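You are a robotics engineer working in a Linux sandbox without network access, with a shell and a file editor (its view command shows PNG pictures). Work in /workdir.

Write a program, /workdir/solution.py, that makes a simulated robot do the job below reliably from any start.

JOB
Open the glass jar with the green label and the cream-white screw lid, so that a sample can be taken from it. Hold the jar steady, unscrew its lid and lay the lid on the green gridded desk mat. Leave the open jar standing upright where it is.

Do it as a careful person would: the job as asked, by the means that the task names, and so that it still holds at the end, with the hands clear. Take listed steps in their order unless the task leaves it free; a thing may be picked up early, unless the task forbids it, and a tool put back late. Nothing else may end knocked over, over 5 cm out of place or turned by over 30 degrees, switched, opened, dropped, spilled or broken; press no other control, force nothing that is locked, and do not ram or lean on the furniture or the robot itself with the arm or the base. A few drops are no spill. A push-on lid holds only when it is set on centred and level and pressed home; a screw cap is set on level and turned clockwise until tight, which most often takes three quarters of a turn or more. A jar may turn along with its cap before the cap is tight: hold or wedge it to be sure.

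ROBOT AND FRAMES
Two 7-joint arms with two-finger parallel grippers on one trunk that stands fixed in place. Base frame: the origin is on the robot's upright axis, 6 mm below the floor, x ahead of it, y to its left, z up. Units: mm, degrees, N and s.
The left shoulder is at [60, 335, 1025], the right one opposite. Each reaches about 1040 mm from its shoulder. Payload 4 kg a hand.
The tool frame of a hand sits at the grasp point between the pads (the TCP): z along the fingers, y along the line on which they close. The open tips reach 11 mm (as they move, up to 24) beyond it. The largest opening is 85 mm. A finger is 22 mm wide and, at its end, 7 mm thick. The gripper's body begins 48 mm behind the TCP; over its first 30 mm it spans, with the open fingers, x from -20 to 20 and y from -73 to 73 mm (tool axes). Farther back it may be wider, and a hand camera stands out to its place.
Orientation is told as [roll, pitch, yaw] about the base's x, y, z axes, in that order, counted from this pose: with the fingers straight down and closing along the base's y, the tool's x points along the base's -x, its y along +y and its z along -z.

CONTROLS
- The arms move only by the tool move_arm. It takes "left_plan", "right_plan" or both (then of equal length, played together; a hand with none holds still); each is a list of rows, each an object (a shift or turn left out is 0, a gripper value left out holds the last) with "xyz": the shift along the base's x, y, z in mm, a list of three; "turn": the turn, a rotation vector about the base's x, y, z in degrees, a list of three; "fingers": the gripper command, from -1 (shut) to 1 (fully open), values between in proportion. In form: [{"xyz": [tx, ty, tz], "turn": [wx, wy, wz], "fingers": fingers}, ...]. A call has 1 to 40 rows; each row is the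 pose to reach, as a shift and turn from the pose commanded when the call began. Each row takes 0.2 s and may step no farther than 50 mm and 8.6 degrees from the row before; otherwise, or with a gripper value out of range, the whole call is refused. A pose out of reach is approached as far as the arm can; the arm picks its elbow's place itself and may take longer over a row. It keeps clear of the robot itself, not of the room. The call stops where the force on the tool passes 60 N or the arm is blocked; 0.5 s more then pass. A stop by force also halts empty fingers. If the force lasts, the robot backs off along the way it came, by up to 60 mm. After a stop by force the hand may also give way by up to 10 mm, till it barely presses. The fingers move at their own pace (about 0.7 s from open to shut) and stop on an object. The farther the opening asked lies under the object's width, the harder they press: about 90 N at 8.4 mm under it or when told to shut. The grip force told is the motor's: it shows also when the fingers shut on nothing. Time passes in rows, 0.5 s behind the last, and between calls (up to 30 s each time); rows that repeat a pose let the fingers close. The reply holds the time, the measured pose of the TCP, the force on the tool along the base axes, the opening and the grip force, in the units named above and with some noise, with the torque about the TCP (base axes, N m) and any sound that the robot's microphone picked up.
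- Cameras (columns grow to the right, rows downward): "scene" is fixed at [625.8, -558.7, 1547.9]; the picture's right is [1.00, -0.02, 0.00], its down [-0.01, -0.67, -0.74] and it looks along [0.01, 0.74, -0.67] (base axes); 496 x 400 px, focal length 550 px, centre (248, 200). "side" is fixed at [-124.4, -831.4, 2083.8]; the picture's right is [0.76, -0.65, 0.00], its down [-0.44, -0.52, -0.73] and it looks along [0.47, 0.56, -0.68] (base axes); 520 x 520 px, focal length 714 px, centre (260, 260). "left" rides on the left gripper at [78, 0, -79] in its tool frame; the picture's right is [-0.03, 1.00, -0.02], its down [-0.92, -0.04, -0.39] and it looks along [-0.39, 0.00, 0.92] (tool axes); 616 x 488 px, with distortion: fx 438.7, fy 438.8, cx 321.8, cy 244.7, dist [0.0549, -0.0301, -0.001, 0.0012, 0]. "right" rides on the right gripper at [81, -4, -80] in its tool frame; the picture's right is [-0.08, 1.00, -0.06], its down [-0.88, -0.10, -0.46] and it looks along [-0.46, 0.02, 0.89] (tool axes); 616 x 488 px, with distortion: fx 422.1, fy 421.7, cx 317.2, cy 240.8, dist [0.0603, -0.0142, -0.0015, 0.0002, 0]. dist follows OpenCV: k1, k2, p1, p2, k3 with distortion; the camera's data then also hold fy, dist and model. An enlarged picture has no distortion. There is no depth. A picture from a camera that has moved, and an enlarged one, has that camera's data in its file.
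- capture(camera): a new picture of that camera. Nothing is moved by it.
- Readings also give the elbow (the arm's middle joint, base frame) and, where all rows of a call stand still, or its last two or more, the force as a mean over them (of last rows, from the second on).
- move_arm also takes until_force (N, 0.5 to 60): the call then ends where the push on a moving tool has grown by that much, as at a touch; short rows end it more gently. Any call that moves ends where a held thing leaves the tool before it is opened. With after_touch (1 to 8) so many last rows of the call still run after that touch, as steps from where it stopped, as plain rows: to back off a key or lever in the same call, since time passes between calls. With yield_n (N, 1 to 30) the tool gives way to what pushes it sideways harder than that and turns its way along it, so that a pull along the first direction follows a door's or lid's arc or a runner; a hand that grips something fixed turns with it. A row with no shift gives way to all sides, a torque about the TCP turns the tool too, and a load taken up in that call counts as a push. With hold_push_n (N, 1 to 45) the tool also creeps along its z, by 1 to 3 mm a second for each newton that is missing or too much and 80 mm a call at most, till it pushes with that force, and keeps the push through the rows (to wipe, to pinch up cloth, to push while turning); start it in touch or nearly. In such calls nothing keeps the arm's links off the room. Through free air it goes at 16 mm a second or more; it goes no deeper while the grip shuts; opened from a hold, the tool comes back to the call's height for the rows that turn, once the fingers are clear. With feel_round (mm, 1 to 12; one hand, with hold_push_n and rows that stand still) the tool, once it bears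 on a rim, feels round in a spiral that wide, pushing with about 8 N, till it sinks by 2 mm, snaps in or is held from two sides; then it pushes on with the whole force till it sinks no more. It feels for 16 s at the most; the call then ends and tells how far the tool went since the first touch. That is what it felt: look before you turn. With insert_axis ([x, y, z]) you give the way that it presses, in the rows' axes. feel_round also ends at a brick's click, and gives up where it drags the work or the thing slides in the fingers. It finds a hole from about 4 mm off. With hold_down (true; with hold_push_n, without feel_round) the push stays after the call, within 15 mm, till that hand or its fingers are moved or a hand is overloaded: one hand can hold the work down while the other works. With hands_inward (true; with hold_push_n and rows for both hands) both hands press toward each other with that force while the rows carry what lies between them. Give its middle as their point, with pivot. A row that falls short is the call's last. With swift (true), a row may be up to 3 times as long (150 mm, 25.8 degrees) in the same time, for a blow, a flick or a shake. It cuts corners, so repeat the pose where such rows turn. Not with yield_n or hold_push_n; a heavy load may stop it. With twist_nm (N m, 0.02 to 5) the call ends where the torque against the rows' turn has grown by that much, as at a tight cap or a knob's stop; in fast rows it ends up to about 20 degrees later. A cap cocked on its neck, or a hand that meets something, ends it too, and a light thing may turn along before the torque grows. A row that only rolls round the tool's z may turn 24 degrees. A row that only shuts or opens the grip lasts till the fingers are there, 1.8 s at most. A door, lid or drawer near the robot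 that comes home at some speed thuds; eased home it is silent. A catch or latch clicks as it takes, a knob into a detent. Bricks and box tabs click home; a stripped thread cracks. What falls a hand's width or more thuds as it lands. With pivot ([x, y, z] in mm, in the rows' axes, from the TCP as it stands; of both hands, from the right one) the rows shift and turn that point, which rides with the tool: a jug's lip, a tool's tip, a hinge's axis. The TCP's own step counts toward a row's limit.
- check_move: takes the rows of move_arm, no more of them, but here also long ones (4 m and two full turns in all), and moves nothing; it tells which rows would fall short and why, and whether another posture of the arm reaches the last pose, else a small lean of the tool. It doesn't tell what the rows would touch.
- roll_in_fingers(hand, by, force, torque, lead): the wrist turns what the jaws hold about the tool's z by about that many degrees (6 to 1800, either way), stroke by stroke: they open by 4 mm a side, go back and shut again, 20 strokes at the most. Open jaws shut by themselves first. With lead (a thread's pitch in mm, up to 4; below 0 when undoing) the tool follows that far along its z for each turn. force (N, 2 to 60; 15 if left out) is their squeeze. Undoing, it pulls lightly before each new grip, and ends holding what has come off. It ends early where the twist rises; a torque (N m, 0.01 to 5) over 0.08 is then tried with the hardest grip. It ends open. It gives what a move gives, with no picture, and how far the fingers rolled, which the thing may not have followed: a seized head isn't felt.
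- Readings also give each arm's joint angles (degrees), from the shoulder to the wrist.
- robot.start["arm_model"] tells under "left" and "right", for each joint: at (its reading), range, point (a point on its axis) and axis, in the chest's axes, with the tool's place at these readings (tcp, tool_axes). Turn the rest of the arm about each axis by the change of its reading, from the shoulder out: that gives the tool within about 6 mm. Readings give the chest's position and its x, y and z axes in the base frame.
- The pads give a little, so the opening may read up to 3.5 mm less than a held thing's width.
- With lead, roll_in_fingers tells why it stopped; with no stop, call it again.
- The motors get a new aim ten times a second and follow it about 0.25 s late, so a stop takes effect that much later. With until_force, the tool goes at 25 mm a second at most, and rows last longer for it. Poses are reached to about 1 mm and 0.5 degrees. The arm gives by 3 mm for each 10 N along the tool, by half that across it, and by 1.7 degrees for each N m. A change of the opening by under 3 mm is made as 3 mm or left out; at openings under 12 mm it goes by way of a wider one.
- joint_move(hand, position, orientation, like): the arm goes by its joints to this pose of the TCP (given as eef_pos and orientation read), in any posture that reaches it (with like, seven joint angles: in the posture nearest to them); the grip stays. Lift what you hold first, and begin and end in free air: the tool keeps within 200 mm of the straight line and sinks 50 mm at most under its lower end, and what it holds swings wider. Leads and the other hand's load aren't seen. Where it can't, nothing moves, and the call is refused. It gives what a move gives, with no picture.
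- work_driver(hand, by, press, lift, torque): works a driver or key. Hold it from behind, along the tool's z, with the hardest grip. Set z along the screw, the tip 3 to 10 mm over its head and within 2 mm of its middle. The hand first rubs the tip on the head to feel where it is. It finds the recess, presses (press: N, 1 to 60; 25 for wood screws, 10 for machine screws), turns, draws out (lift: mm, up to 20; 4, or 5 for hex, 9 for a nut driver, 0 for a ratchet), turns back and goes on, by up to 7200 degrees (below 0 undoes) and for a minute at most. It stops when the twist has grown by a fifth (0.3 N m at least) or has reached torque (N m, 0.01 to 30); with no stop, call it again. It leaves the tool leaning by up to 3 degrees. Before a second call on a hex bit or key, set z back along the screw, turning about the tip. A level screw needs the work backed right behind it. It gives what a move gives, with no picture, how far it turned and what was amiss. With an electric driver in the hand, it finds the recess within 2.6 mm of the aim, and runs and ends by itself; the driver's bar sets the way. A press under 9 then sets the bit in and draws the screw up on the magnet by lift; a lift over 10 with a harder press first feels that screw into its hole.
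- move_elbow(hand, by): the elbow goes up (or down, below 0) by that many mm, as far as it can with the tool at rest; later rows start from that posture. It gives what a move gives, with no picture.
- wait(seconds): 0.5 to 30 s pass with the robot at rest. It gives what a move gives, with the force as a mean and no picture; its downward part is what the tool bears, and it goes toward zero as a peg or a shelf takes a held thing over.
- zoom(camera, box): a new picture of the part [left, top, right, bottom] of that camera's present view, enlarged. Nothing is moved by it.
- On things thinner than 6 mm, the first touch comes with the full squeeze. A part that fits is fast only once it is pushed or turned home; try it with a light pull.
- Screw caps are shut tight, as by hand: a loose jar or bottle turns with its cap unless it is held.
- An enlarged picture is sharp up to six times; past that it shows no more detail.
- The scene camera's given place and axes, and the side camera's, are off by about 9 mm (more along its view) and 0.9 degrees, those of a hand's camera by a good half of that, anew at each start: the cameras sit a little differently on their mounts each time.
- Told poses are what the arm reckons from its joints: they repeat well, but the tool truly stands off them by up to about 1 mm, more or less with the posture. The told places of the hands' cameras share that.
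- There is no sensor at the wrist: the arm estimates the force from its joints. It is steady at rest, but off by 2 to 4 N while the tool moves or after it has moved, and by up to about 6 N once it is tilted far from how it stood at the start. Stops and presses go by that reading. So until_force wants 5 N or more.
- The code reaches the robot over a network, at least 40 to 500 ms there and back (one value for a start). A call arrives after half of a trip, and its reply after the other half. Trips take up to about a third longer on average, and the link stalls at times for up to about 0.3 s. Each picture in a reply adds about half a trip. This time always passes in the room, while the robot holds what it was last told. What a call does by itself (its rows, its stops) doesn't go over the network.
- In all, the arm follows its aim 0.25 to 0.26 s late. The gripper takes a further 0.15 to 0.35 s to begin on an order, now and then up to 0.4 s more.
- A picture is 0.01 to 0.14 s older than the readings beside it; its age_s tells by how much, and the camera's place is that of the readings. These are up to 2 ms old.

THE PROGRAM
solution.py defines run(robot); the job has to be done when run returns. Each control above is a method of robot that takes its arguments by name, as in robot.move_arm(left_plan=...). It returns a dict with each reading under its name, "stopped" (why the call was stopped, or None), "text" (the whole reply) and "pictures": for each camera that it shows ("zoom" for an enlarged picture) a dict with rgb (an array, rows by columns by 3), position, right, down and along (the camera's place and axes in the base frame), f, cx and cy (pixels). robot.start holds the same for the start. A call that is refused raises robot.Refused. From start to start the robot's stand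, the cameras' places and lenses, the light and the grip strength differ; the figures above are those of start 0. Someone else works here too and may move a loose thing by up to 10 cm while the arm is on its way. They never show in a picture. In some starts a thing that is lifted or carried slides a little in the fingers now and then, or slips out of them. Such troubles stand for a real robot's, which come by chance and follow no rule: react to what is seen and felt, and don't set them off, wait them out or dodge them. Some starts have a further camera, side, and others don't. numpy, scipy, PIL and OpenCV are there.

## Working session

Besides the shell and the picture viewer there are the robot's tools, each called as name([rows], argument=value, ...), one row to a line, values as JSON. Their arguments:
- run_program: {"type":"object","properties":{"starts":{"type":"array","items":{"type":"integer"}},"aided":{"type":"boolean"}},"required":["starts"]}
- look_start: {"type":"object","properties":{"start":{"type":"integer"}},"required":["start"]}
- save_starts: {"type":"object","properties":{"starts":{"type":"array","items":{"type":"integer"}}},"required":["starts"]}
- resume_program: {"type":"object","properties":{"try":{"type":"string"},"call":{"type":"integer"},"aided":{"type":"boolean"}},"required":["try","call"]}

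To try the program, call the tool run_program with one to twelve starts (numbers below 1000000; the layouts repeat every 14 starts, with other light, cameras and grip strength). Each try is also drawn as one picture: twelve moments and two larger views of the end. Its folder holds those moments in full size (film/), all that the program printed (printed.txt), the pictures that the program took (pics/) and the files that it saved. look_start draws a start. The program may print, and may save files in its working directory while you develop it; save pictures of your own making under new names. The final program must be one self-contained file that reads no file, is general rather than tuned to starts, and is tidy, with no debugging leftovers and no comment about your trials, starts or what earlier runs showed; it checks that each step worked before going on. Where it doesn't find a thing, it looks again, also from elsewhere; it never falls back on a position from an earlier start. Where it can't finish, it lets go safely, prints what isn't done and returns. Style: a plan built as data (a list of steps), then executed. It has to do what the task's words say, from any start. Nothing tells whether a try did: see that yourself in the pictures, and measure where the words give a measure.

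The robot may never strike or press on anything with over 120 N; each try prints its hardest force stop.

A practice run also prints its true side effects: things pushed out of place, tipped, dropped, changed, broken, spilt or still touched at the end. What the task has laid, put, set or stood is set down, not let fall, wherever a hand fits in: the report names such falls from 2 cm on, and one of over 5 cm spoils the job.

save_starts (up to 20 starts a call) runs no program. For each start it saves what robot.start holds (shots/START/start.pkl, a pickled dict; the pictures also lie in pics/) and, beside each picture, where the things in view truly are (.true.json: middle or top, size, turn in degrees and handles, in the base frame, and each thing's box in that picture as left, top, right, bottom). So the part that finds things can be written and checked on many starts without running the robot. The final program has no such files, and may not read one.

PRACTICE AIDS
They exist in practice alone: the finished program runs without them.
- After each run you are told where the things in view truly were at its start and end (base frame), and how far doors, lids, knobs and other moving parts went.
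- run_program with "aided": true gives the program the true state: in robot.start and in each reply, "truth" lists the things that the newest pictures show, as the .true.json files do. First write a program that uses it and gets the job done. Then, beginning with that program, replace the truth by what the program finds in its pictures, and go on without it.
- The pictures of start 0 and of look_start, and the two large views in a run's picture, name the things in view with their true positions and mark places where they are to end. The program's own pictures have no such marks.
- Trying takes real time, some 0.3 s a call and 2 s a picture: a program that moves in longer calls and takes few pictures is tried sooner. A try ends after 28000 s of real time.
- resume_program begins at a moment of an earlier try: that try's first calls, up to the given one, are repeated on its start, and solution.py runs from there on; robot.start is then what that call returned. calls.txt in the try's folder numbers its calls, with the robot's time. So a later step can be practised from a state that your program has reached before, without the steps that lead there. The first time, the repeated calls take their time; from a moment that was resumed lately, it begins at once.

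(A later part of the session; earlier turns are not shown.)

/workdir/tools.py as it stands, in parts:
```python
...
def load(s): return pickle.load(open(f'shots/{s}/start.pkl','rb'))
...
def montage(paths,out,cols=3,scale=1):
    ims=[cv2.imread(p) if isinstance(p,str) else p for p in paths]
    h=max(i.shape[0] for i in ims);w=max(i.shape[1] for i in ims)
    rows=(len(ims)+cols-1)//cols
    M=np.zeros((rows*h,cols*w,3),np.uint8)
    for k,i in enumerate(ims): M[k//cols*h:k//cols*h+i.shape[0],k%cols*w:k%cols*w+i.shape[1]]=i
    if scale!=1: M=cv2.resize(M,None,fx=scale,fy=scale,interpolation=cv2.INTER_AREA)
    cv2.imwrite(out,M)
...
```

run_program(starts=[20,21,24,26,29,30,31,32], aided=true)

```text
start 20: the program ran to its end; ended at 37 s after 19 calls; force stops 0; side effects: none; picture: runs/007_start20/film.png
truly, at the start (base frame, mm): mayonnaise jar middle [896.0, 13.0, 799.0], turned -48.0 degrees; key case middle [695.0, 388.0, 1143.0], turned -48.0 degrees; pocket notebook middle [620.0, 278.0, 751.0], turned -40.0 degrees; pocket notebook middle [618.0, 281.0, 742.0], turned -48.0 degrees; pocket notebook middle [615.0, 284.0, 733.0], turned -56.0 degrees; coiled headphone lead middle [775.0, 459.0, 1098.0], turned -48.0 degrees; desk thermometer middle [712.0, 128.0, 748.0], turned -48.0 degrees; folded glasses middle [740.0, 172.0, 749.0], turned -43.0 degrees; crumpled tissue middle [742.0, 311.0, 752.0], its own corners [[688.0, 357.0, 762.0], [713.0, 339.0, 730.0], [778.0, 257.0, 749.0], [774.0, 260.0, 779.0]], 27% lying open; coiled phone lead middle [753.0, 283.0, 739.0], turned -48.0 degrees; pin box lid middle [847.0, 249.0, 787.0], turned -49.0 degrees
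truly, at the end (base frame, mm): mayonnaise jar middle [896.0, 13.0, 799.0], turned -48.0 degrees; lid middle [896.0, 13.0, 853.0], turned -19.0 degrees; drawing tablet middle [970.0, -36.0, 736.0], turned -47.0 degrees; keyboard space key middle [953.0, 157.0, 857.0], slid to -0.0 (shut 0.0, open 2.0); computer mouse middle [994.0, -70.0, 758.0], turned 22.0 degrees; keyboard n key middle [978.0, 163.0, 857.0], slid to -0.0 (shut 0.0, open 2.0); keyboard b key middle [966.0, 176.0, 857.0], slid to -0.0 (shut 0.0, open 2.0); keyboard v key middle [954.0, 189.0, 857.0], slid to -0.0 (shut 0.0, open 2.0); gridded desk mat middle [1001.0, -80.0, 730.0], turned -48.0 degrees; keyboard c key middle [942.0, 202.0, 857.0], slid to -0.0 (shut 0.0, open 2.0); keyboard j key middle [999.0, 166.0, 857.0], slid to -0.0 (shut 0.0, open 2.0); keyboard x key middle [930.0, 216.0, 857.0], slid to -0.0 (shut 0.0, open 2.0); keyboard h key middle [987.0, 179.0, 857.0], slid to -0.0 (shut 0.0, open 2.0); keyboard k key middle [1010.0, 153.0, 857.0], slid to -0.0 (shut 0.0, open 2.0); keyboard g key middle [975.0, 192.0, 857.0], slid to -0.0 (shut 0.0, open 2.0); keyboard l key middle [1022.0, 140.0, 857.0], slid to -0.0 (shut 0.0, open 2.0)
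truly, parts that move: keyboard space key slides from 0 (shut) to 2 (open) mm: -0 at the start, -0 to -0 on the way, -0 at the end; keyboard v key slides from 0 (shut) to 2 (open) mm: -0 at the start, -0 to -0 on the way, -0 at the end; keyboard b key slides from 0 (shut) to 2 (open) mm: -0 at the start, -0 to -0 on the way, -0 at the end; keyboard c key slides from 0 (shut) to 2 (open) mm: -0 at the start, -0 to -0 on the way, -0 at the end; keyboard n key slides from 0 (shut) to 2 (open) mm: -0 at the start, -0 to -0 on the way, -0 at the end; keyboard x key slides from 0 (shut) to 2 (open) mm: -0 at the start, -0 to -0 on the way, -0 at the end; keyboard w key slides from 0 (shut) to 2 (open) mm: -0 at the start, -0 to -0 on the way, -0 at the end; keyboard f key slides from 0 (shut) to 2 (open) mm: -0 at the start, -0 to -0 on the way, -0 at the end
[] ["3] w85.1 g0.1 | oF[-2.5, -0.1, -2.2] oTz-0.13 ow85.1 {'left hand out of reach, approached as far as the arm can': 'row 11 (row 11: the arm would meet the other arm; short by 24.0 mm and 3.0 degrees)'}"]

start 21: the program ran to its end; ended at 34 s after 19 calls; force stops 0; side effects: none; picture: runs/007_start21/film.png
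truly, at the start (base frame, mm): mayonnaise jar middle [881.0, 109.0, 904.0], turned -41.0 degrees; key case middle [606.0, 505.0, 1288.0], turned -41.0 degrees; pocket notebook middle [536.0, 371.0, 843.0], turned -33.0 degrees; pocket notebook middle [533.0, 374.0, 834.0], turned -41.0 degrees; pocket notebook middle [530.0, 377.0, 824.0], turned -49.0 degrees; folded glasses middle [685.0, 268.0, 841.0], turned -36.0 degrees; desk thermometer middle [672.0, 196.0, 841.0], turned -29.0 degrees; crumpled tissue middle [649.0, 435.0, 853.0], its own corners [[598.0, 451.0, 855.0], [620.0, 455.0, 828.0], [644.0, 414.0, 901.0], [625.0, 449.0, 849.0]], 18% lying open
truly, at the end (base frame, mm): mayonnaise jar middle [881.0, 109.0, 904.0], turned -41.0 degrees; lid middle [881.0, 109.0, 970.0], turned -41.0 degrees; drawing tablet middle [970.0, 66.0, 827.0], turned -40.0 degrees; keyboard space key middle [926.0, 279.0, 965.0], slid to -0.0 (shut 0.0, open 3.0); computer mouse middle [999.0, 32.0, 853.0], turned 29.0 degrees; keyboard n key middle [953.0, 289.0, 965.0], slid to -0.0 (shut 0.0, open 3.0); keyboard b key middle [938.0, 303.0, 965.0], slid to -0.0 (shut 0.0, open 3.0); keyboard v key middle [923.0, 316.0, 965.0], slid to -0.0 (shut 0.0, open 3.0); gridded desk mat middle [1011.0, 19.0, 821.0], turned -41.0 degrees; keyboard k key middle [991.0, 282.0, 965.0], slid to -0.0 (shut 0.0, open 3.0); keyboard l key middle [1006.0, 269.0, 965.0], slid to -0.0 (shut 0.0, open 3.0); keyboard j key middle [976.0, 295.0, 965.0], slid to -0.0 (shut 0.0, open 3.0); keyboard middle [1023.0, 247.0, 956.0], turned -41.0 degrees; keyboard c key middle [908.0, 329.0, 965.0], slid to -0.0 (shut 0.0, open 3.0); keyboard m key middle [1021.0, 256.0, 965.0], slid to -0.0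 (shut 0.0, open 3.0); keyboard h key middle [961.0, 308.0, 965.0], slid to -0.0 (shut 0.0, open 3.0)
truly, parts that move: keyboard w key slides from 0 (shut) to 3 (open) mm: -0 at the start, -0 to -0 on the way, -0 at the end; keyboard x key slides from 0 (shut) to 3 (open) mm: -0 at the start, -0 to -0 on the way, -0 at the end; keyboard space key slides from 0 (shut) to 3 (open) mm: -0 at the start, -0 to -0 on the way, -0 at the end; keyboard c key slides from 0 (shut) to 3 (open) mm: -0 at the start, -0 to -0 on the way, -0 at the end; keyboard b key slides from 0 (shut) to 3 (open) mm: -0 at the start, -0 to -0 on the way, -0 at the end; keyboard n key slides from 0 (shut) to 3 (open) mm: -0 at the start, -0 to -0 on the way, -0 at the end; keyboard v key slides from 0 (shut) to 3 (open) mm: -0 at the start, -0 to -0 on the way, -0 at the end; keyboard h key slides from 0 (shut) to 3 (open) mm: -0 at the start, -0 to -0 on the way, -0 at the end
[] []

start 24: the program ran to its end; ended at 33 s after 19 calls; force stops 0; side effects: none; picture: runs/007_start24/film.png
truly, at the start (base frame, mm): mayonnaise jar middle [894.0, 46.0, 839.0], turned -41.0 degrees; key case middle [636.0, 409.0, 1202.0], turned -41.0 degrees; pocket notebook middle [570.0, 270.0, 789.0], turned -20.0 degrees; pocket notebook middle [567.0, 272.0, 781.0], turned -28.0 degrees; pocket notebook middle [564.0, 274.0, 773.0], turned -36.0 degrees; coiled headphone lead middle [709.0, 493.0, 1155.0], turned -41.0 degrees; desk thermometer middle [688.0, 141.0, 789.0], turned -41.0 degrees; crumpled tissue middle [696.0, 337.0, 794.0], its own corners [[625.0, 360.0, 801.0], [646.0, 373.0, 774.0], [757.0, 301.0, 786.0], [738.0, 283.0, 813.0]], 29% lying open; folded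 glasses middle [720.0, 205.0, 789.0], turned -23.0 degrees
truly, at the end (base frame, mm): mayonnaise jar middle [894.0, 46.0, 839.0], turned -41.0 degrees; lid middle [894.0, 46.0, 893.0], turned -41.0 degrees; keyboard space key middle [933.0, 203.0, 904.0], slid to -0.0 (shut 0.0, open 2.0); drawing tablet middle [977.0, 6.0, 776.0], turned -40.0 degrees; computer mouse middle [1009.0, -29.0, 799.0], turned 29.0 degrees; keyboard n key middle [958.0, 213.0, 904.0], slid to -0.0 (shut 0.0, open 2.0); keyboard b key middle [944.0, 225.0, 904.0], slid to -0.0 (shut 0.0, open 2.0); keyboard v key middle [930.0, 237.0, 904.0], slid to -0.0 (shut 0.0, open 2.0); keyboard c key middle [916.0, 249.0, 904.0], slid to -0.0 (shut 0.0, open 2.0); gridded desk mat middle [1014.0, -36.0, 770.0], turned -41.0 degrees; keyboard j key middle [980.0, 219.0, 904.0], slid to -0.0 (shut 0.0, open 2.0); keyboard k key middle [994.0, 207.0, 904.0], slid to -0.0 (shut 0.0, open 2.0); keyboard h key middle [966.0, 231.0, 904.0], slid to -0.0 (shut 0.0, open 2.0); keyboard x key middle [902.0, 261.0, 904.0], slid to -0.0 (shut 0.0, open 2.0); keyboard l key middle [1008.0, 195.0, 904.0], slid to -0.0 (shut 0.0, open 2.0); keyboard g key middle [952.0, 243.0, 904.0], slid to -0.0 (shut 0.0, open 2.0)
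truly, parts that move: keyboard w key slides from 0 (shut) to 2 (open) mm: -0 at the start, -0 to -0 on the way, -0 at the end; keyboard x key slides from 0 (shut) to 2 (open) mm: -0 at the start, -0 to -0 on the way, -0 at the end; keyboard q key slides from 0 (shut) to 2 (open) mm: -0 at the start, -0 to -0 on the way, -0 at the end; keyboard space key slides from 0 (shut) to 2 (open) mm: -0 at the start, -0 to -0 on the way, -0 at the end; keyboard v key slides from 0 (shut) to 2 (open) mm: -0 at the start, -0 to -0 on the way, -0 at the end; keyboard c key slides from 0 (shut) to 2 (open) mm: -0 at the start, -0 to -0 on the way, -0 at the end; keyboard b key slides from 0 (shut) to 2 (open) mm: -0 at the start, -0 to -0 on the way, -0 at the end; keyboard n key slides from 0 (shut) to 2 (open) mm: -0 at the start, -0 to -0 on the way, -0 at the end
[] ["08] w85.2 g0.1 | oF[-1.2, 1.4, -0.1] oTz-0.06 ow85.2 {'left hand out of reach, approached as far as the arm can': 'row 10 (row 10: the arm would meet the other arm; short by 20.0 mm and 3.0 degrees)'}"]

start 26: the program ran to its end; ended at 26 s after 19 calls; force stops 0; side effects: none; picture: runs/007_start26/film.png
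truly, at the start (base frame, mm): mayonnaise jar middle [794.0, 10.0, 905.0], turned -85.0 degrees; desk thermometer middle [707.0, 237.0, 847.0], turned -85.0 degrees; lid middle [794.0, 10.0, 968.0], turned -32.0 degrees; folded glasses middle [769.0, 261.0, 845.0], turned -80.0 degrees
truly, at the end (base frame, mm): mayonnaise jar middle [794.0, 10.0, 905.0], turned -85.0 degrees; lid middle [794.0, 10.0, 968.0], turned -32.0 degrees; drawing tablet middle [828.0, -83.0, 833.0], turned -84.0 degrees; computer mouse middle [827.0, -133.0, 858.0], turned -15.0 degrees; gridded desk mat middle [825.0, -144.0, 827.0], turned -85.0 degrees; keyboard space key middle [942.0, 101.0, 970.0], slid to -0.0 (shut 0.0, open 3.0); keyboard n key middle [969.0, 90.0, 970.0], slid to -0.0 (shut 0.0, open 3.0); keyboard b key middle [967.0, 110.0, 970.0], slid to -0.0 (shut 0.0, open 3.0); keyboard v key middle [965.0, 130.0, 970.0], slid to -0.0 (shut 0.0, open 3.0); keyboard k key middle [991.0, 59.0, 970.0], slid to -0.0 (shut 0.0, open 3.0); keyboard l key middle [993.0, 39.0, 970.0], slid to -0.0 (shut 0.0, open 3.0); keyboard middle [990.0, 12.0, 961.0], turned -85.0 degrees; keyboard j key middle [989.0, 78.0, 970.0], slid to -0.0 (shut 0.0, open 3.0); keyboard m key middle [995.0, 19.0, 970.0], slid to -0.0 (shut 0.0, open 3.0); keyboard c key middle [963.0, 149.0, 970.0], slid to -0.0 (shut 0.0, open 3.0); keyboard h key middle [988.0, 98.0, 970.0], slid to -0.0 (shut 0.0, open 3.0)
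truly, parts that move: keyboard space key slides from 0 (shut) to 3 (open) mm: -0 at the start, -0 to -0 on the way, -0 at the end; keyboard w key slides from 0 (shut) to 3 (open) mm: -0 at the start, -0 to -0 on the way, -0 at the end; keyboard x key slides from 0 (shut) to 3 (open) mm: -0 at the start, -0 to -0 on the way, -0 at the end; keyboard c key slides from 0 (shut) to 3 (open) mm: -0 at the start, -0 to -0 on the way, -0 at the end; keyboard v key slides from 0 (shut) to 3 (open) mm: -0 at the start, -0 to -0 on the way, -0 at the end; keyboard b key slides from 0 (shut) to 3 (open) mm: -0 at the start, -0 to -0 on the way, -0 at the end; keyboard n key slides from 0 (shut) to 3 (open) mm: -0 at the start, -0 to -0 on the way, -0 at the end; desk lamp head turns from -70 (shut) to 15 (open) degrees: -0 at the start, -0 to -0 on the way, -0 at the end
[] []

start 29: the program ran to its end; ended at 40 s after 19 calls; force stops 0; side effects: none; picture: runs/007_start29/film.png
truly, at the start (base frame, mm): mayonnaise jar middle [767.0, -4.0, 792.0], turned -52.0 degrees; key case middle [591.0, 381.0, 1138.0], turned -52.0 degrees; coiled headphone lead middle [675.0, 447.0, 1092.0], turned -52.0 degrees; pocket notebook middle [509.0, 277.0, 745.0], turned -44.0 degrees; pocket notebook middle [507.0, 280.0, 737.0], turned -52.0 degrees; pocket notebook middle [505.0, 282.0, 729.0], turned -60.0 degrees; crumpled tissue middle [593.0, 310.0, 748.0], its own corners [[568.0, 357.0, 734.0], [613.0, 343.0, 728.0], [566.0, 253.0, 759.0], [547.0, 300.0, 746.0]], 33% lying open; felt pen middle [669.0, 406.0, 826.0], turned -50.0 degrees; felt pen middle [687.0, 387.0, 815.0], turned -49.0 degrees; felt pen middle [693.0, 396.0, 818.0], turned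 -41.0 degrees; felt pen middle [654.0, 426.0, 808.0], turned -50.0 degrees; folded glasses middle [623.0, 164.0, 745.0], turned -47.0 degrees; desk thermometer middle [592.0, 122.0, 746.0], turned -52.0 degrees; pin box lid middle [718.0, 222.0, 786.0], turned -52.0 degrees; coiled phone lead middle [642.0, 273.0, 735.0], turned -52.0 degrees; lid middle [767.0, -4.0, 843.0], turned -52.0 degrees
truly, at the end (base frame, mm): mayonnaise jar middle [767.0, -4.0, 792.0], turned -52.0 degrees; lid middle [767.0, -4.0, 843.0], turned -52.0 degrees; drawing tablet middle [838.0, -57.0, 732.0], turned -51.0 degrees; keyboard space key middle [833.0, 136.0, 853.0], slid to -0.0 (shut 0.0, open 2.0); computer mouse middle [862.0, -95.0, 753.0], turned 18.0 degrees; keyboard n key middle [858.0, 140.0, 853.0], slid to -0.0 (shut 0.0, open 2.0); keyboard b key middle [847.0, 154.0, 853.0], slid to -0.0 (shut 0.0, open 2.0); gridded desk mat middle [865.0, -103.0, 727.0], turned -52.0 degrees; keyboard k key middle [890.0, 128.0, 853.0], slid to -0.0 (shut 0.0, open 2.0); keyboard j key middle [879.0, 142.0, 853.0], slid to -0.0 (shut 0.0, open 2.0); keyboard l key middle [901.0, 114.0, 853.0], slid to -0.0 (shut 0.0, open 2.0); keyboard c key middle [825.0, 182.0, 853.0], slid to -0.0 (shut 0.0, open 2.0); keyboard middle [912.0, 93.0, 846.0], turned -52.0 degrees; keyboard h key middle [868.0, 156.0, 853.0], slid to -0.0 (shut 0.0, open 2.0); keyboard m key middle [911.0, 101.0, 853.0], slid to -0.0 (shut 0.0, open 2.0); keyboard g key middle [857.0, 169.0, 853.0], slid to -0.0 (shut 0.0, open 2.0)
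truly, parts that move: keyboard w key slides from 0 (shut) to 2 (open) mm: -0 at the start, -0 to -0 on the way, -0 at the end; keyboard x key slides from 0 (shut) to 2 (open) mm: -0 at the start, -0 to -0 on the way, -0 at the end; keyboard c key slides from 0 (shut) to 2 (open) mm: -0 at the start, -0 to -0 on the way, -0 at the end; keyboard space key slides from 0 (shut) to 2 (open) mm: -0 at the start, -0 to -0 on the way, -0 at the end; keyboard v key slides from 0 (shut) to 2 (open) mm: -0 at the start, -0 to -0 on the way, -0 at the end; keyboard d key slides from 0 (shut) to 2 (open) mm: -0 at the start, -0 to -0 on the way, -0 at the end; keyboard b key slides from 0 (shut) to 2 (open) mm: -0 at the start, -0 to -0 on the way, -0 at the end; keyboard f key slides from 0 (shut) to 2 (open) mm: -0 at the start, -0 to -0 on the way, -0 at the end
[] []

start 30: the program ran to its end; ended at 30 s after 19 calls; force stops 0; side effects: none; picture: runs/007_start30/film.png
truly, at the start (base frame, mm): mayonnaise jar middle [700.0, -15.0, 804.0], turned -93.0 degrees; desk thermometer middle [650.0, 213.0, 750.0], turned -91.0 degrees; folded glasses middle [704.0, 210.0, 750.0], turned -88.0 degrees; pocket notebook middle [695.0, 372.0, 751.0], turned -85.0 degrees; desk lamp head middle [673.0, -387.0, 1231.0], turned to -0.0 degrees (shut -70.0, open 15.0); lid middle [700.0, -15.0, 862.0], turned -93.0 degrees; pocket notebook middle [695.0, 375.0, 742.0], turned -93.0 degrees; pocket notebook middle [695.0, 379.0, 734.0], turned -101.0 degrees; key case middle [827.0, 395.0, 1147.0], turned -93.0 degrees; pin box lid middle [815.0, 189.0, 788.0], turned -93.0 degrees; coiled phone lead middle [792.0, 279.0, 740.0], turned -93.0 degrees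; pin box middle [815.0, 189.0, 761.0], turned -93.0 degrees; desk lamp upper arm middle [646.0, -526.0, 1151.0], turned to -0.1 degrees (shut -30.0, open 30.0); crumpled tissue middle [818.0, 306.0, 751.0], its own corners [[794.0, 371.0, 770.0], [806.0, 367.0, 734.0], [824.0, 241.0, 741.0], [828.0, 241.0, 770.0]], 28% lying open; computer mouse middle [710.0, -146.0, 759.0], turned -23.0 degrees; keyboard w key middle [871.0, 122.0, 859.0], slid to -0.0 (shut 0.0, open 2.0)
truly, at the end (base frame, mm): mayonnaise jar middle [700.0, -15.0, 804.0], turned -93.0 degrees; lid middle [700.0, -15.0, 862.0], turned -93.0 degrees; computer mouse middle [710.0, -146.0, 759.0], turned -23.0 degrees; drawing tablet middle [717.0, -103.0, 736.0], turned -92.0 degrees; gridded desk mat middle [707.0, -156.0, 731.0], turned -93.0 degrees; keyboard space key middle [844.0, 47.0, 859.0], slid to -0.0 (shut 0.0, open 2.0); keyboard n key middle [865.0, 33.0, 859.0], slid to -0.0 (shut 0.0, open 2.0); keyboard b key middle [866.0, 51.0, 859.0], slid to -0.0 (shut 0.0, open 2.0); keyboard v key middle [868.0, 69.0, 859.0], slid to -0.0 (shut 0.0, open 2.0); keyboard middle [874.0, -39.0, 851.0], turned -93.0 degrees; keyboard k key middle [881.0, 2.0, 859.0], slid to -0.0 (shut 0.0, open 2.0); keyboard l key middle [880.0, -15.0, 859.0], slid to -0.0 (shut 0.0, open 2.0); keyboard j key middle [882.0, 20.0, 859.0], slid to -0.0 (shut 0.0, open 2.0); keyboard m key middle [879.0, -33.0, 859.0], slid to -0.0 (shut 0.0, open 2.0); keyboard c key middle [869.0, 86.0, 859.0], slid to -0.0 (shut 0.0, open 2.0); keyboard h key middle [883.0, 38.0, 859.0], slid to -0.0 (shut 0.0, open 2.0)
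truly, parts that move: desk lamp head turns from -70 (shut) to 15 (open) degrees: -0 at the start, -0 to -0 on the way, -0 at the end; desk lamp upper arm turns from -30 (shut) to 30 (open) degrees: -0.1 at the start, -0.1 to -0.1 on the way, -0.1 at the end; keyboard w key slides from 0 (shut) to 2 (open) mm: -0 at the start, -0 to -0 on the way, -0 at the end; keyboard space key slides from 0 (shut) to 2 (open) mm: -0 at the start, -0 to -0 on the way, -0 at the end; keyboard x key slides from 0 (shut) to 2 (open) mm: -0 at the start, -0 to -0 on the way, -0 at the end; keyboard c key slides from 0 (shut) to 2 (open) mm: -0 at the start, -0 to -0 on the way, -0 at the end; keyboard v key slides from 0 (shut) to 2 (open) mm: -0 at the start, -0 to -0 on the way, -0 at the end; keyboard b key slides from 0 (shut) to 2 (open) mm: -0 at the start, -0 to -0 on the way, -0 at the end
[] []

start 31: the program ran to its end; ended at 32 s after 19 calls; force stops 0; side effects: none; picture: runs/007_start31/film.png
truly, at the start (base frame, mm): mayonnaise jar middle [903.0, -14.0, 819.0], turned -49.0 degrees; key case middle [700.0, 375.0, 1176.0], turned -49.0 degrees; pocket notebook middle [623.0, 272.0, 771.0], turned -36.0 degrees; pocket notebook middle [620.0, 275.0, 762.0], turned -44.0 degrees; pocket notebook middle [618.0, 278.0, 753.0], turned -52.0 degrees; desk thermometer middle [699.0, 118.0, 770.0], turned -36.0 degrees; folded glasses middle [744.0, 151.0, 768.0], turned -44.0 degrees
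truly, at the end (base frame, mm): mayonnaise jar middle [903.0, -14.0, 819.0], turned -49.0 degrees; lid middle [903.0, -14.0, 873.0], turned -49.0 degrees; drawing tablet middle [978.0, -64.0, 756.0], turned -48.0 degrees; keyboard space key middle [963.0, 134.0, 881.0], slid to -0.0 (shut 0.0, open 2.0); computer mouse middle [1002.0, -98.0, 778.0], turned 21.0 degrees; keyboard n key middle [989.0, 140.0, 881.0], slid to -0.0 (shut 0.0, open 2.0); keyboard b key middle [977.0, 154.0, 881.0], slid to -0.0 (shut 0.0, open 2.0); keyboard v key middle [965.0, 167.0, 881.0], slid to -0.0 (shut 0.0, open 2.0); keyboard c key middle [953.0, 181.0, 881.0], slid to -0.0 (shut 0.0, open 2.0); gridded desk mat middle [1010.0, -111.0, 750.0], turned -49.0 degrees; keyboard x key middle [941.0, 195.0, 881.0], slid to -0.0 (shut 0.0, open 2.0); keyboard h key middle [998.0, 156.0, 881.0], slid to -0.0 (shut 0.0, open 2.0); keyboard j key middle [1010.0, 143.0, 881.0], slid to -0.0 (shut 0.0, open 2.0); keyboard g key middle [986.0, 170.0, 881.0], slid to -0.0 (shut 0.0, open 2.0); keyboard k key middle [1022.0, 129.0, 881.0], slid to -0.0 (shut 0.0, open 2.0); keyboard w key middle [929.0, 208.0, 881.0], slid to -0.0 (shut 0.0, open 2.0)
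truly, parts that move: keyboard space key slides from 0 (shut) to 2 (open) mm: -0 at the start, -0 to -0 on the way, -0 at the end; keyboard c key slides from 0 (shut) to 2 (open) mm: -0 at the start, -0 to -0 on the way, -0 at the end; keyboard v key slides from 0 (shut) to 2 (open) mm: -0 at the start, -0 to -0 on the way, -0 at the end; keyboard x key slides from 0 (shut) to 2 (open) mm: -0 at the start, -0 to -0 on the way, -0 at the end; keyboard b key slides from 0 (shut) to 2 (open) mm: -0 at the start, -0 to -0 on the way, -0 at the end; keyboard w key slides from 0 (shut) to 2 (open) mm: -0 at the start, -0 to -0 on the way, -0 at the end; keyboard n key slides from 0 (shut) to 2 (open) mm: -0 at the start, -0 to -0 on the way, -0 at the end; keyboard f key slides from 0 (shut) to 2 (open) mm: -0 at the start, -0 to -0 on the way, -0 at the end
[] [".36] w85.0 g0.0 | oF[-3.8, 1.9, -2.3] oTz-0.08 ow85.0 {'left hand out of reach, approached as far as the arm can': 'row 10 (row 10: the arm would meet the other arm; short by 8.0 mm and 1.0 degrees)'}"]

start 32: the program ran to its end; ended at 31 s after 19 calls; force stops 0; side effects: none; picture: runs/007_start32/film.png
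truly, at the start (base frame, mm): mayonnaise jar middle [859.0, -83.0, 836.0], turned -49.0 degrees; key case middle [657.0, 310.0, 1194.0], turned -49.0 degrees; pocket notebook middle [577.0, 197.0, 783.0], turned -41.0 degrees; pocket notebook middle [574.0, 200.0, 775.0], turned -49.0 degrees; pocket notebook middle [572.0, 203.0, 767.0], turned -57.0 degrees; coiled headphone lead middle [741.0, 383.0, 1146.0], turned -49.0 degrees; folded glasses middle [700.0, 85.0, 784.0], turned -44.0 degrees; desk thermometer middle [670.0, 40.0, 784.0], turned -49.0 degrees; coiled phone lead middle [715.0, 200.0, 774.0], turned -49.0 degrees; crumpled tissue middle [719.0, 263.0, 778.0], its own corners [[709.0, 308.0, 765.0], [667.0, 278.0, 779.0], [770.0, 274.0, 774.0], [723.0, 292.0, 773.0]], 27% lying open; pin box lid middle [786.0, 134.0, 827.0], turned -39.0 degrees; felt pen middle [761.0, 362.0, 866.0], turned -70.0 degrees; felt pen middle [772.0, 338.0, 853.0], turned -69.0 degrees; felt pen middle [782.0, 345.0, 857.0], turned -62.0 degrees; felt pen middle [755.0, 387.0, 846.0], turned -70.0 degrees; pin box middle [786.0, 134.0, 798.0], turned -39.0 degrees
truly, at the end (base frame, mm): mayonnaise jar middle [859.0, -83.0, 836.0], turned -49.0 degrees; lid middle [859.0, -83.0, 893.0], turned -49.0 degrees; keyboard space key middle [921.0, 66.0, 896.0], slid to -0.0 (shut 0.0, open 2.0); drawing tablet middle [936.0, -135.0, 770.0], turned -48.0 degrees; keyboard n key middle [946.0, 72.0, 896.0], slid to -0.0 (shut 0.0, open 2.0); computer mouse middle [962.0, -173.0, 793.0], turned 21.0 degrees; keyboard b key middle [934.0, 86.0, 896.0], slid to -0.0 (shut 0.0, open 2.0); keyboard v key middle [922.0, 99.0, 896.0], slid to -0.0 (shut 0.0, open 2.0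); keyboard k key middle [980.0, 60.0, 896.0], slid to -0.0 (shut 0.0, open 2.0); keyboard j key middle [968.0, 74.0, 896.0], slid to -0.0 (shut 0.0, open 2.0); keyboard l key middle [992.0, 47.0, 896.0], slid to -0.0 (shut 0.0, open 2.0); keyboard c key middle [910.0, 113.0, 896.0], slid to -0.0 (shut 0.0, open 2.0); keyboard middle [1005.0, 25.0, 889.0], turned -49.0 degrees; keyboard h key middle [956.0, 88.0, 896.0], slid to -0.0 (shut 0.0, open 2.0); keyboard m key middle [1004.0, 33.0, 896.0], slid to -0.0 (shut 0.0, open 2.0); gridded desk mat middle [966.0, -182.0, 764.0], turned -49.0 degrees
truly, parts that move: keyboard w key slides from 0 (shut) to 2 (open) mm: -0 at the start, -0 to -0 on the way, -0 at the end; keyboard q key slides from 0 (shut) to 2 (open) mm: -0 at the start, -0 to -0 on the way, -0 at the end; keyboard x key slides from 0 (shut) to 2 (open) mm: -0 at the start, -0 to -0 on the way, -0 at the end; keyboard space key slides from 0 (shut) to 2 (open) mm: -0 at the start, -0 to -0 on the way, -0 at the end; keyboard c key slides from 0 (shut) to 2 (open) mm: -0 at the start, -0 to -0 on the way, -0 at the end; keyboard v key slides from 0 (shut) to 2 (open) mm: -0 at the start, -0 to -0 on the way, -0 at the end; keyboard b key slides from 0 (shut) to 2 (open) mm: -0 at the start, -0 to -0 on the way, -0 at the end; keyboard n key slides from 0 (shut) to 2 (open) mm: -0 at the start, -0 to -0 on the way, -0 at the end
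[] ["5 -0.19] w85.1 g0.0 | oF[0.7, -0.1, 0.6] oTz-0.1 ow85.1 {'left hand out of reach, approached as far as the arm can': 'row 9 (row 9: the arm would meet the other arm; short by 9.0 mm and 1.0 degrees)'}", "side); the commanded pose is now the measured one', 'stops so far': 1, 'stopped in row 5 (left hand)': 'the arm was blocked (forearm on something outside); the commanded pose is now the measured one'}", "  23.9 r          p[ 700.7 -168.8 1027.1] e[ 0.1  0.2 -0.1] r[-0.2  0.1  0.2] F[ 0.6 -0.5  0.2] T[ 0.12  0.1  -0.02] w85.1 g0.1 | oF[-3.2, -0.3, -0.1] oTz0.18 ow85.1 {'stops so far': 1}", "  25.9 r          p[ 781.5 -187.7  950.6] e[-0.2 -0.2  0.4] r[-0.6 -0.1  0.2] F[ 1.2 -0.5  0.5] T[0.04 0.26 0.16] w85.1 g0.1 | oF[-2.8, -0.4, 0.3] oTz0.2 ow85.1 {'stops so far': 1}", "  27.5 r          p[ 820.7 -135.1  886. ] e[0.4 0.2 0.8] r[-0.4 -0.1  0. ] F[1.  0.9 1.6] T[0.   0.24 0.12] w85.1 g0.0 | oF[-2.9, -0.3, 0.3] oTz0.2 ow85.1 {'stops so far': 1}", "  30.7 l          p[839.9 -58.8 945. ] e[ 0.3  1.3 -1. ] r[-0.1  0.   0.4] F[-2.9 -0.3  1.9] T[ 0.19 -0.21 -0.05] w85.1 g0.1 | oF[0.6, 1.0, -0.3] oTz0.02 ow85.1 {'stops so far': 1}"]
```

```bash
cd /workdir; cat runs/007_start32/calls.txt | cut -c1-150| sed -n 4,12p; python3 - <<'E'
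from tools import *
for s in(32,29,30,31):
    d=pickle.load(open(f'runs/007_start{s}/d.pkl','rb'))
    for v in d:
        if v['side']=='left' and v['tag']!='v4':print(s,v['tag'],v['pos'].round(),'wrist',(v['pos']-310*v['axes'][:,2]).round(),'elbow',np.round(v['elbow']),np.round(v['q']))
d=pickle.load(open(f'runs/007_start32/d.pkl','rb'))
montage([v['pic']['rgb'][...,::-1] for v in d],'pics/m.png',4,.75)
E
```

```text
4 14.0 s capture
5 16.8 s move_arm
6 16.9 s capture
7 19.3 s move_arm
8 19.5 s capture
9 21.6 s move_arm
10 21.8 s capture
11 23.9 s move_arm
12 24.0 s capture
32 start [ 513.  182. 1046.] wrist [ 513.  181. 1356.] elbow [ 270.  380. 1386.] [-11.  32. -51.  76.  24.  84. 142.]
32 wide [ 570.  150. 1160.] wrist [ 297.  240. 1276.] elbow [  38.  298. 1444.] [-73.  -4. -87. 122.  28. -12. -30.]
32 v1 [ 677.  -50. 1041.] wrist [ 415.  -59. 1208.] elbow [ 133.   31. 1312.] [-107.  -46. -127.   81.    9.   22.  -55.]
32 v2 [ 716.   30. 1042.] wrist [ 562.  140. 1288.] elbow [ 274.  232. 1374.] [-160.  -34. -176.   72.  -20.   39.   26.]
32 v3 [ 735.   65. 1034.] wrist [ 580.  261. 1217.] elbow [ 304.  282. 1365.] [-173.  -36. -176.   82.  -69.   42.   92.]
32 v5 [840. -59. 945.] wrist [ 664.  145. 1100.] elbow [ 376.  133. 1222.] [-151.  -62. -145.   60. -102.   47.   94.]
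29 start [ 484.  248. 1057.] wrist [ 484.  248. 1367.] elbow [ 215.  405. 1409.] [-23.  25. -52.  83.  20.  82. 151.]
29 wide [ 570.  150. 1160.] wrist [ 296.  239. 1276.] elbow [  48.  331. 1446.] [-56.   0. -75. 123.  -5. -11.   4.]
29 v1 [613. -30. 959.] wrist [ 361.  -72. 1135.] elbow [ 336.  189. 1309.] [ 28.  48. -42.  91. -84. -73.  60.]
29 v2 [650.  52. 960.] wrist [ 489.  128. 1214.] elbow [ 369.  406. 1300.] [ -12.   50.  -70.   92. -102.  -49.  125.]
29 v3 [673.  98. 948.] wrist [ 502.  285. 1126.] elbow [ 356.  540. 1239.] [-34.  60. -72. 104. -80. -17. 138.]
29 v5 [746.  17. 897.] wrist [ 565.  216. 1052.] elbow [ 434.  489. 1134.] [-22.  76. -73.  90. -60. -20. 128.]
30 start [ 486.  243. 1012.] wrist [ 486.  244. 1322.] elbow [ 232.  413. 1400.] [-23.  28. -53.  88.  23.  75. 148.]
30 wide [ 570.  150. 1160.] wrist [ 296.  239. 1276.] elbow [  41.  310. 1445.] [-71.  -3. -87. 122.  16. -11. -18.]
30 v1 [545. -32. 978.] wrist [ 292.  -61. 1156.] elbow [  40.   29. 1319.] [ -89.  -45. -124.  100.   29.   22.  -86.]
30 v2 [585.  47. 980.] wrist [ 430.  133. 1234.] elbow [ 193.  235. 1413.] [-151.  -23. -174.  102.  -15.   21.   16.]
30 v3 [611.  93. 968.] wrist [ 450.  290. 1145.] elbow [ 257.  268. 1392.] [-167.  -29. -166.  114.  -99.   45.  131.]
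30 v5 [682.   8. 915.] wrist [ 513.  217. 1070.] elbow [ 318.  157. 1310.] [-149.  -47. -150.  102. -117.   55.  131.]
31 start [ 435.  148. 1079.] wrist [ 435.  148. 1389.] elbow [ 181.  329. 1428.] [  4.  17. -31.  83.   9.  83. 146.]
31 wide [ 570.  150. 1160.] wrist [ 297.  240. 1276.] elbow [  28.  254. 1438.] [-75. -10. -83. 122.  52. -17. -56.]
31 v1 [ 730.  -24. 1010.] wrist [ 475.  -64. 1181.] elbow [ 208.   49. 1301.] [-121.  -48. -144.   72.   32.   29.  -75.]
31 v2 [ 762.   59. 1011.] wrist [ 598.  145. 1260.] elbow [ 308.  226. 1349.] [-161.  -40. -175.   67.  -16.   38.   18.]
31 v3 [783. 106. 999.] wrist [ 610.  300. 1169.] elbow [ 343.  288. 1334.] [-175.  -43. -173.   79.  -79.   43.  102.]
31 v5 [860.  30. 946.] wrist [ 678.  233. 1094.] elbow [ 401.  205. 1239.] [-163.  -59. -156.   62.  -98.   48.  102.]
```

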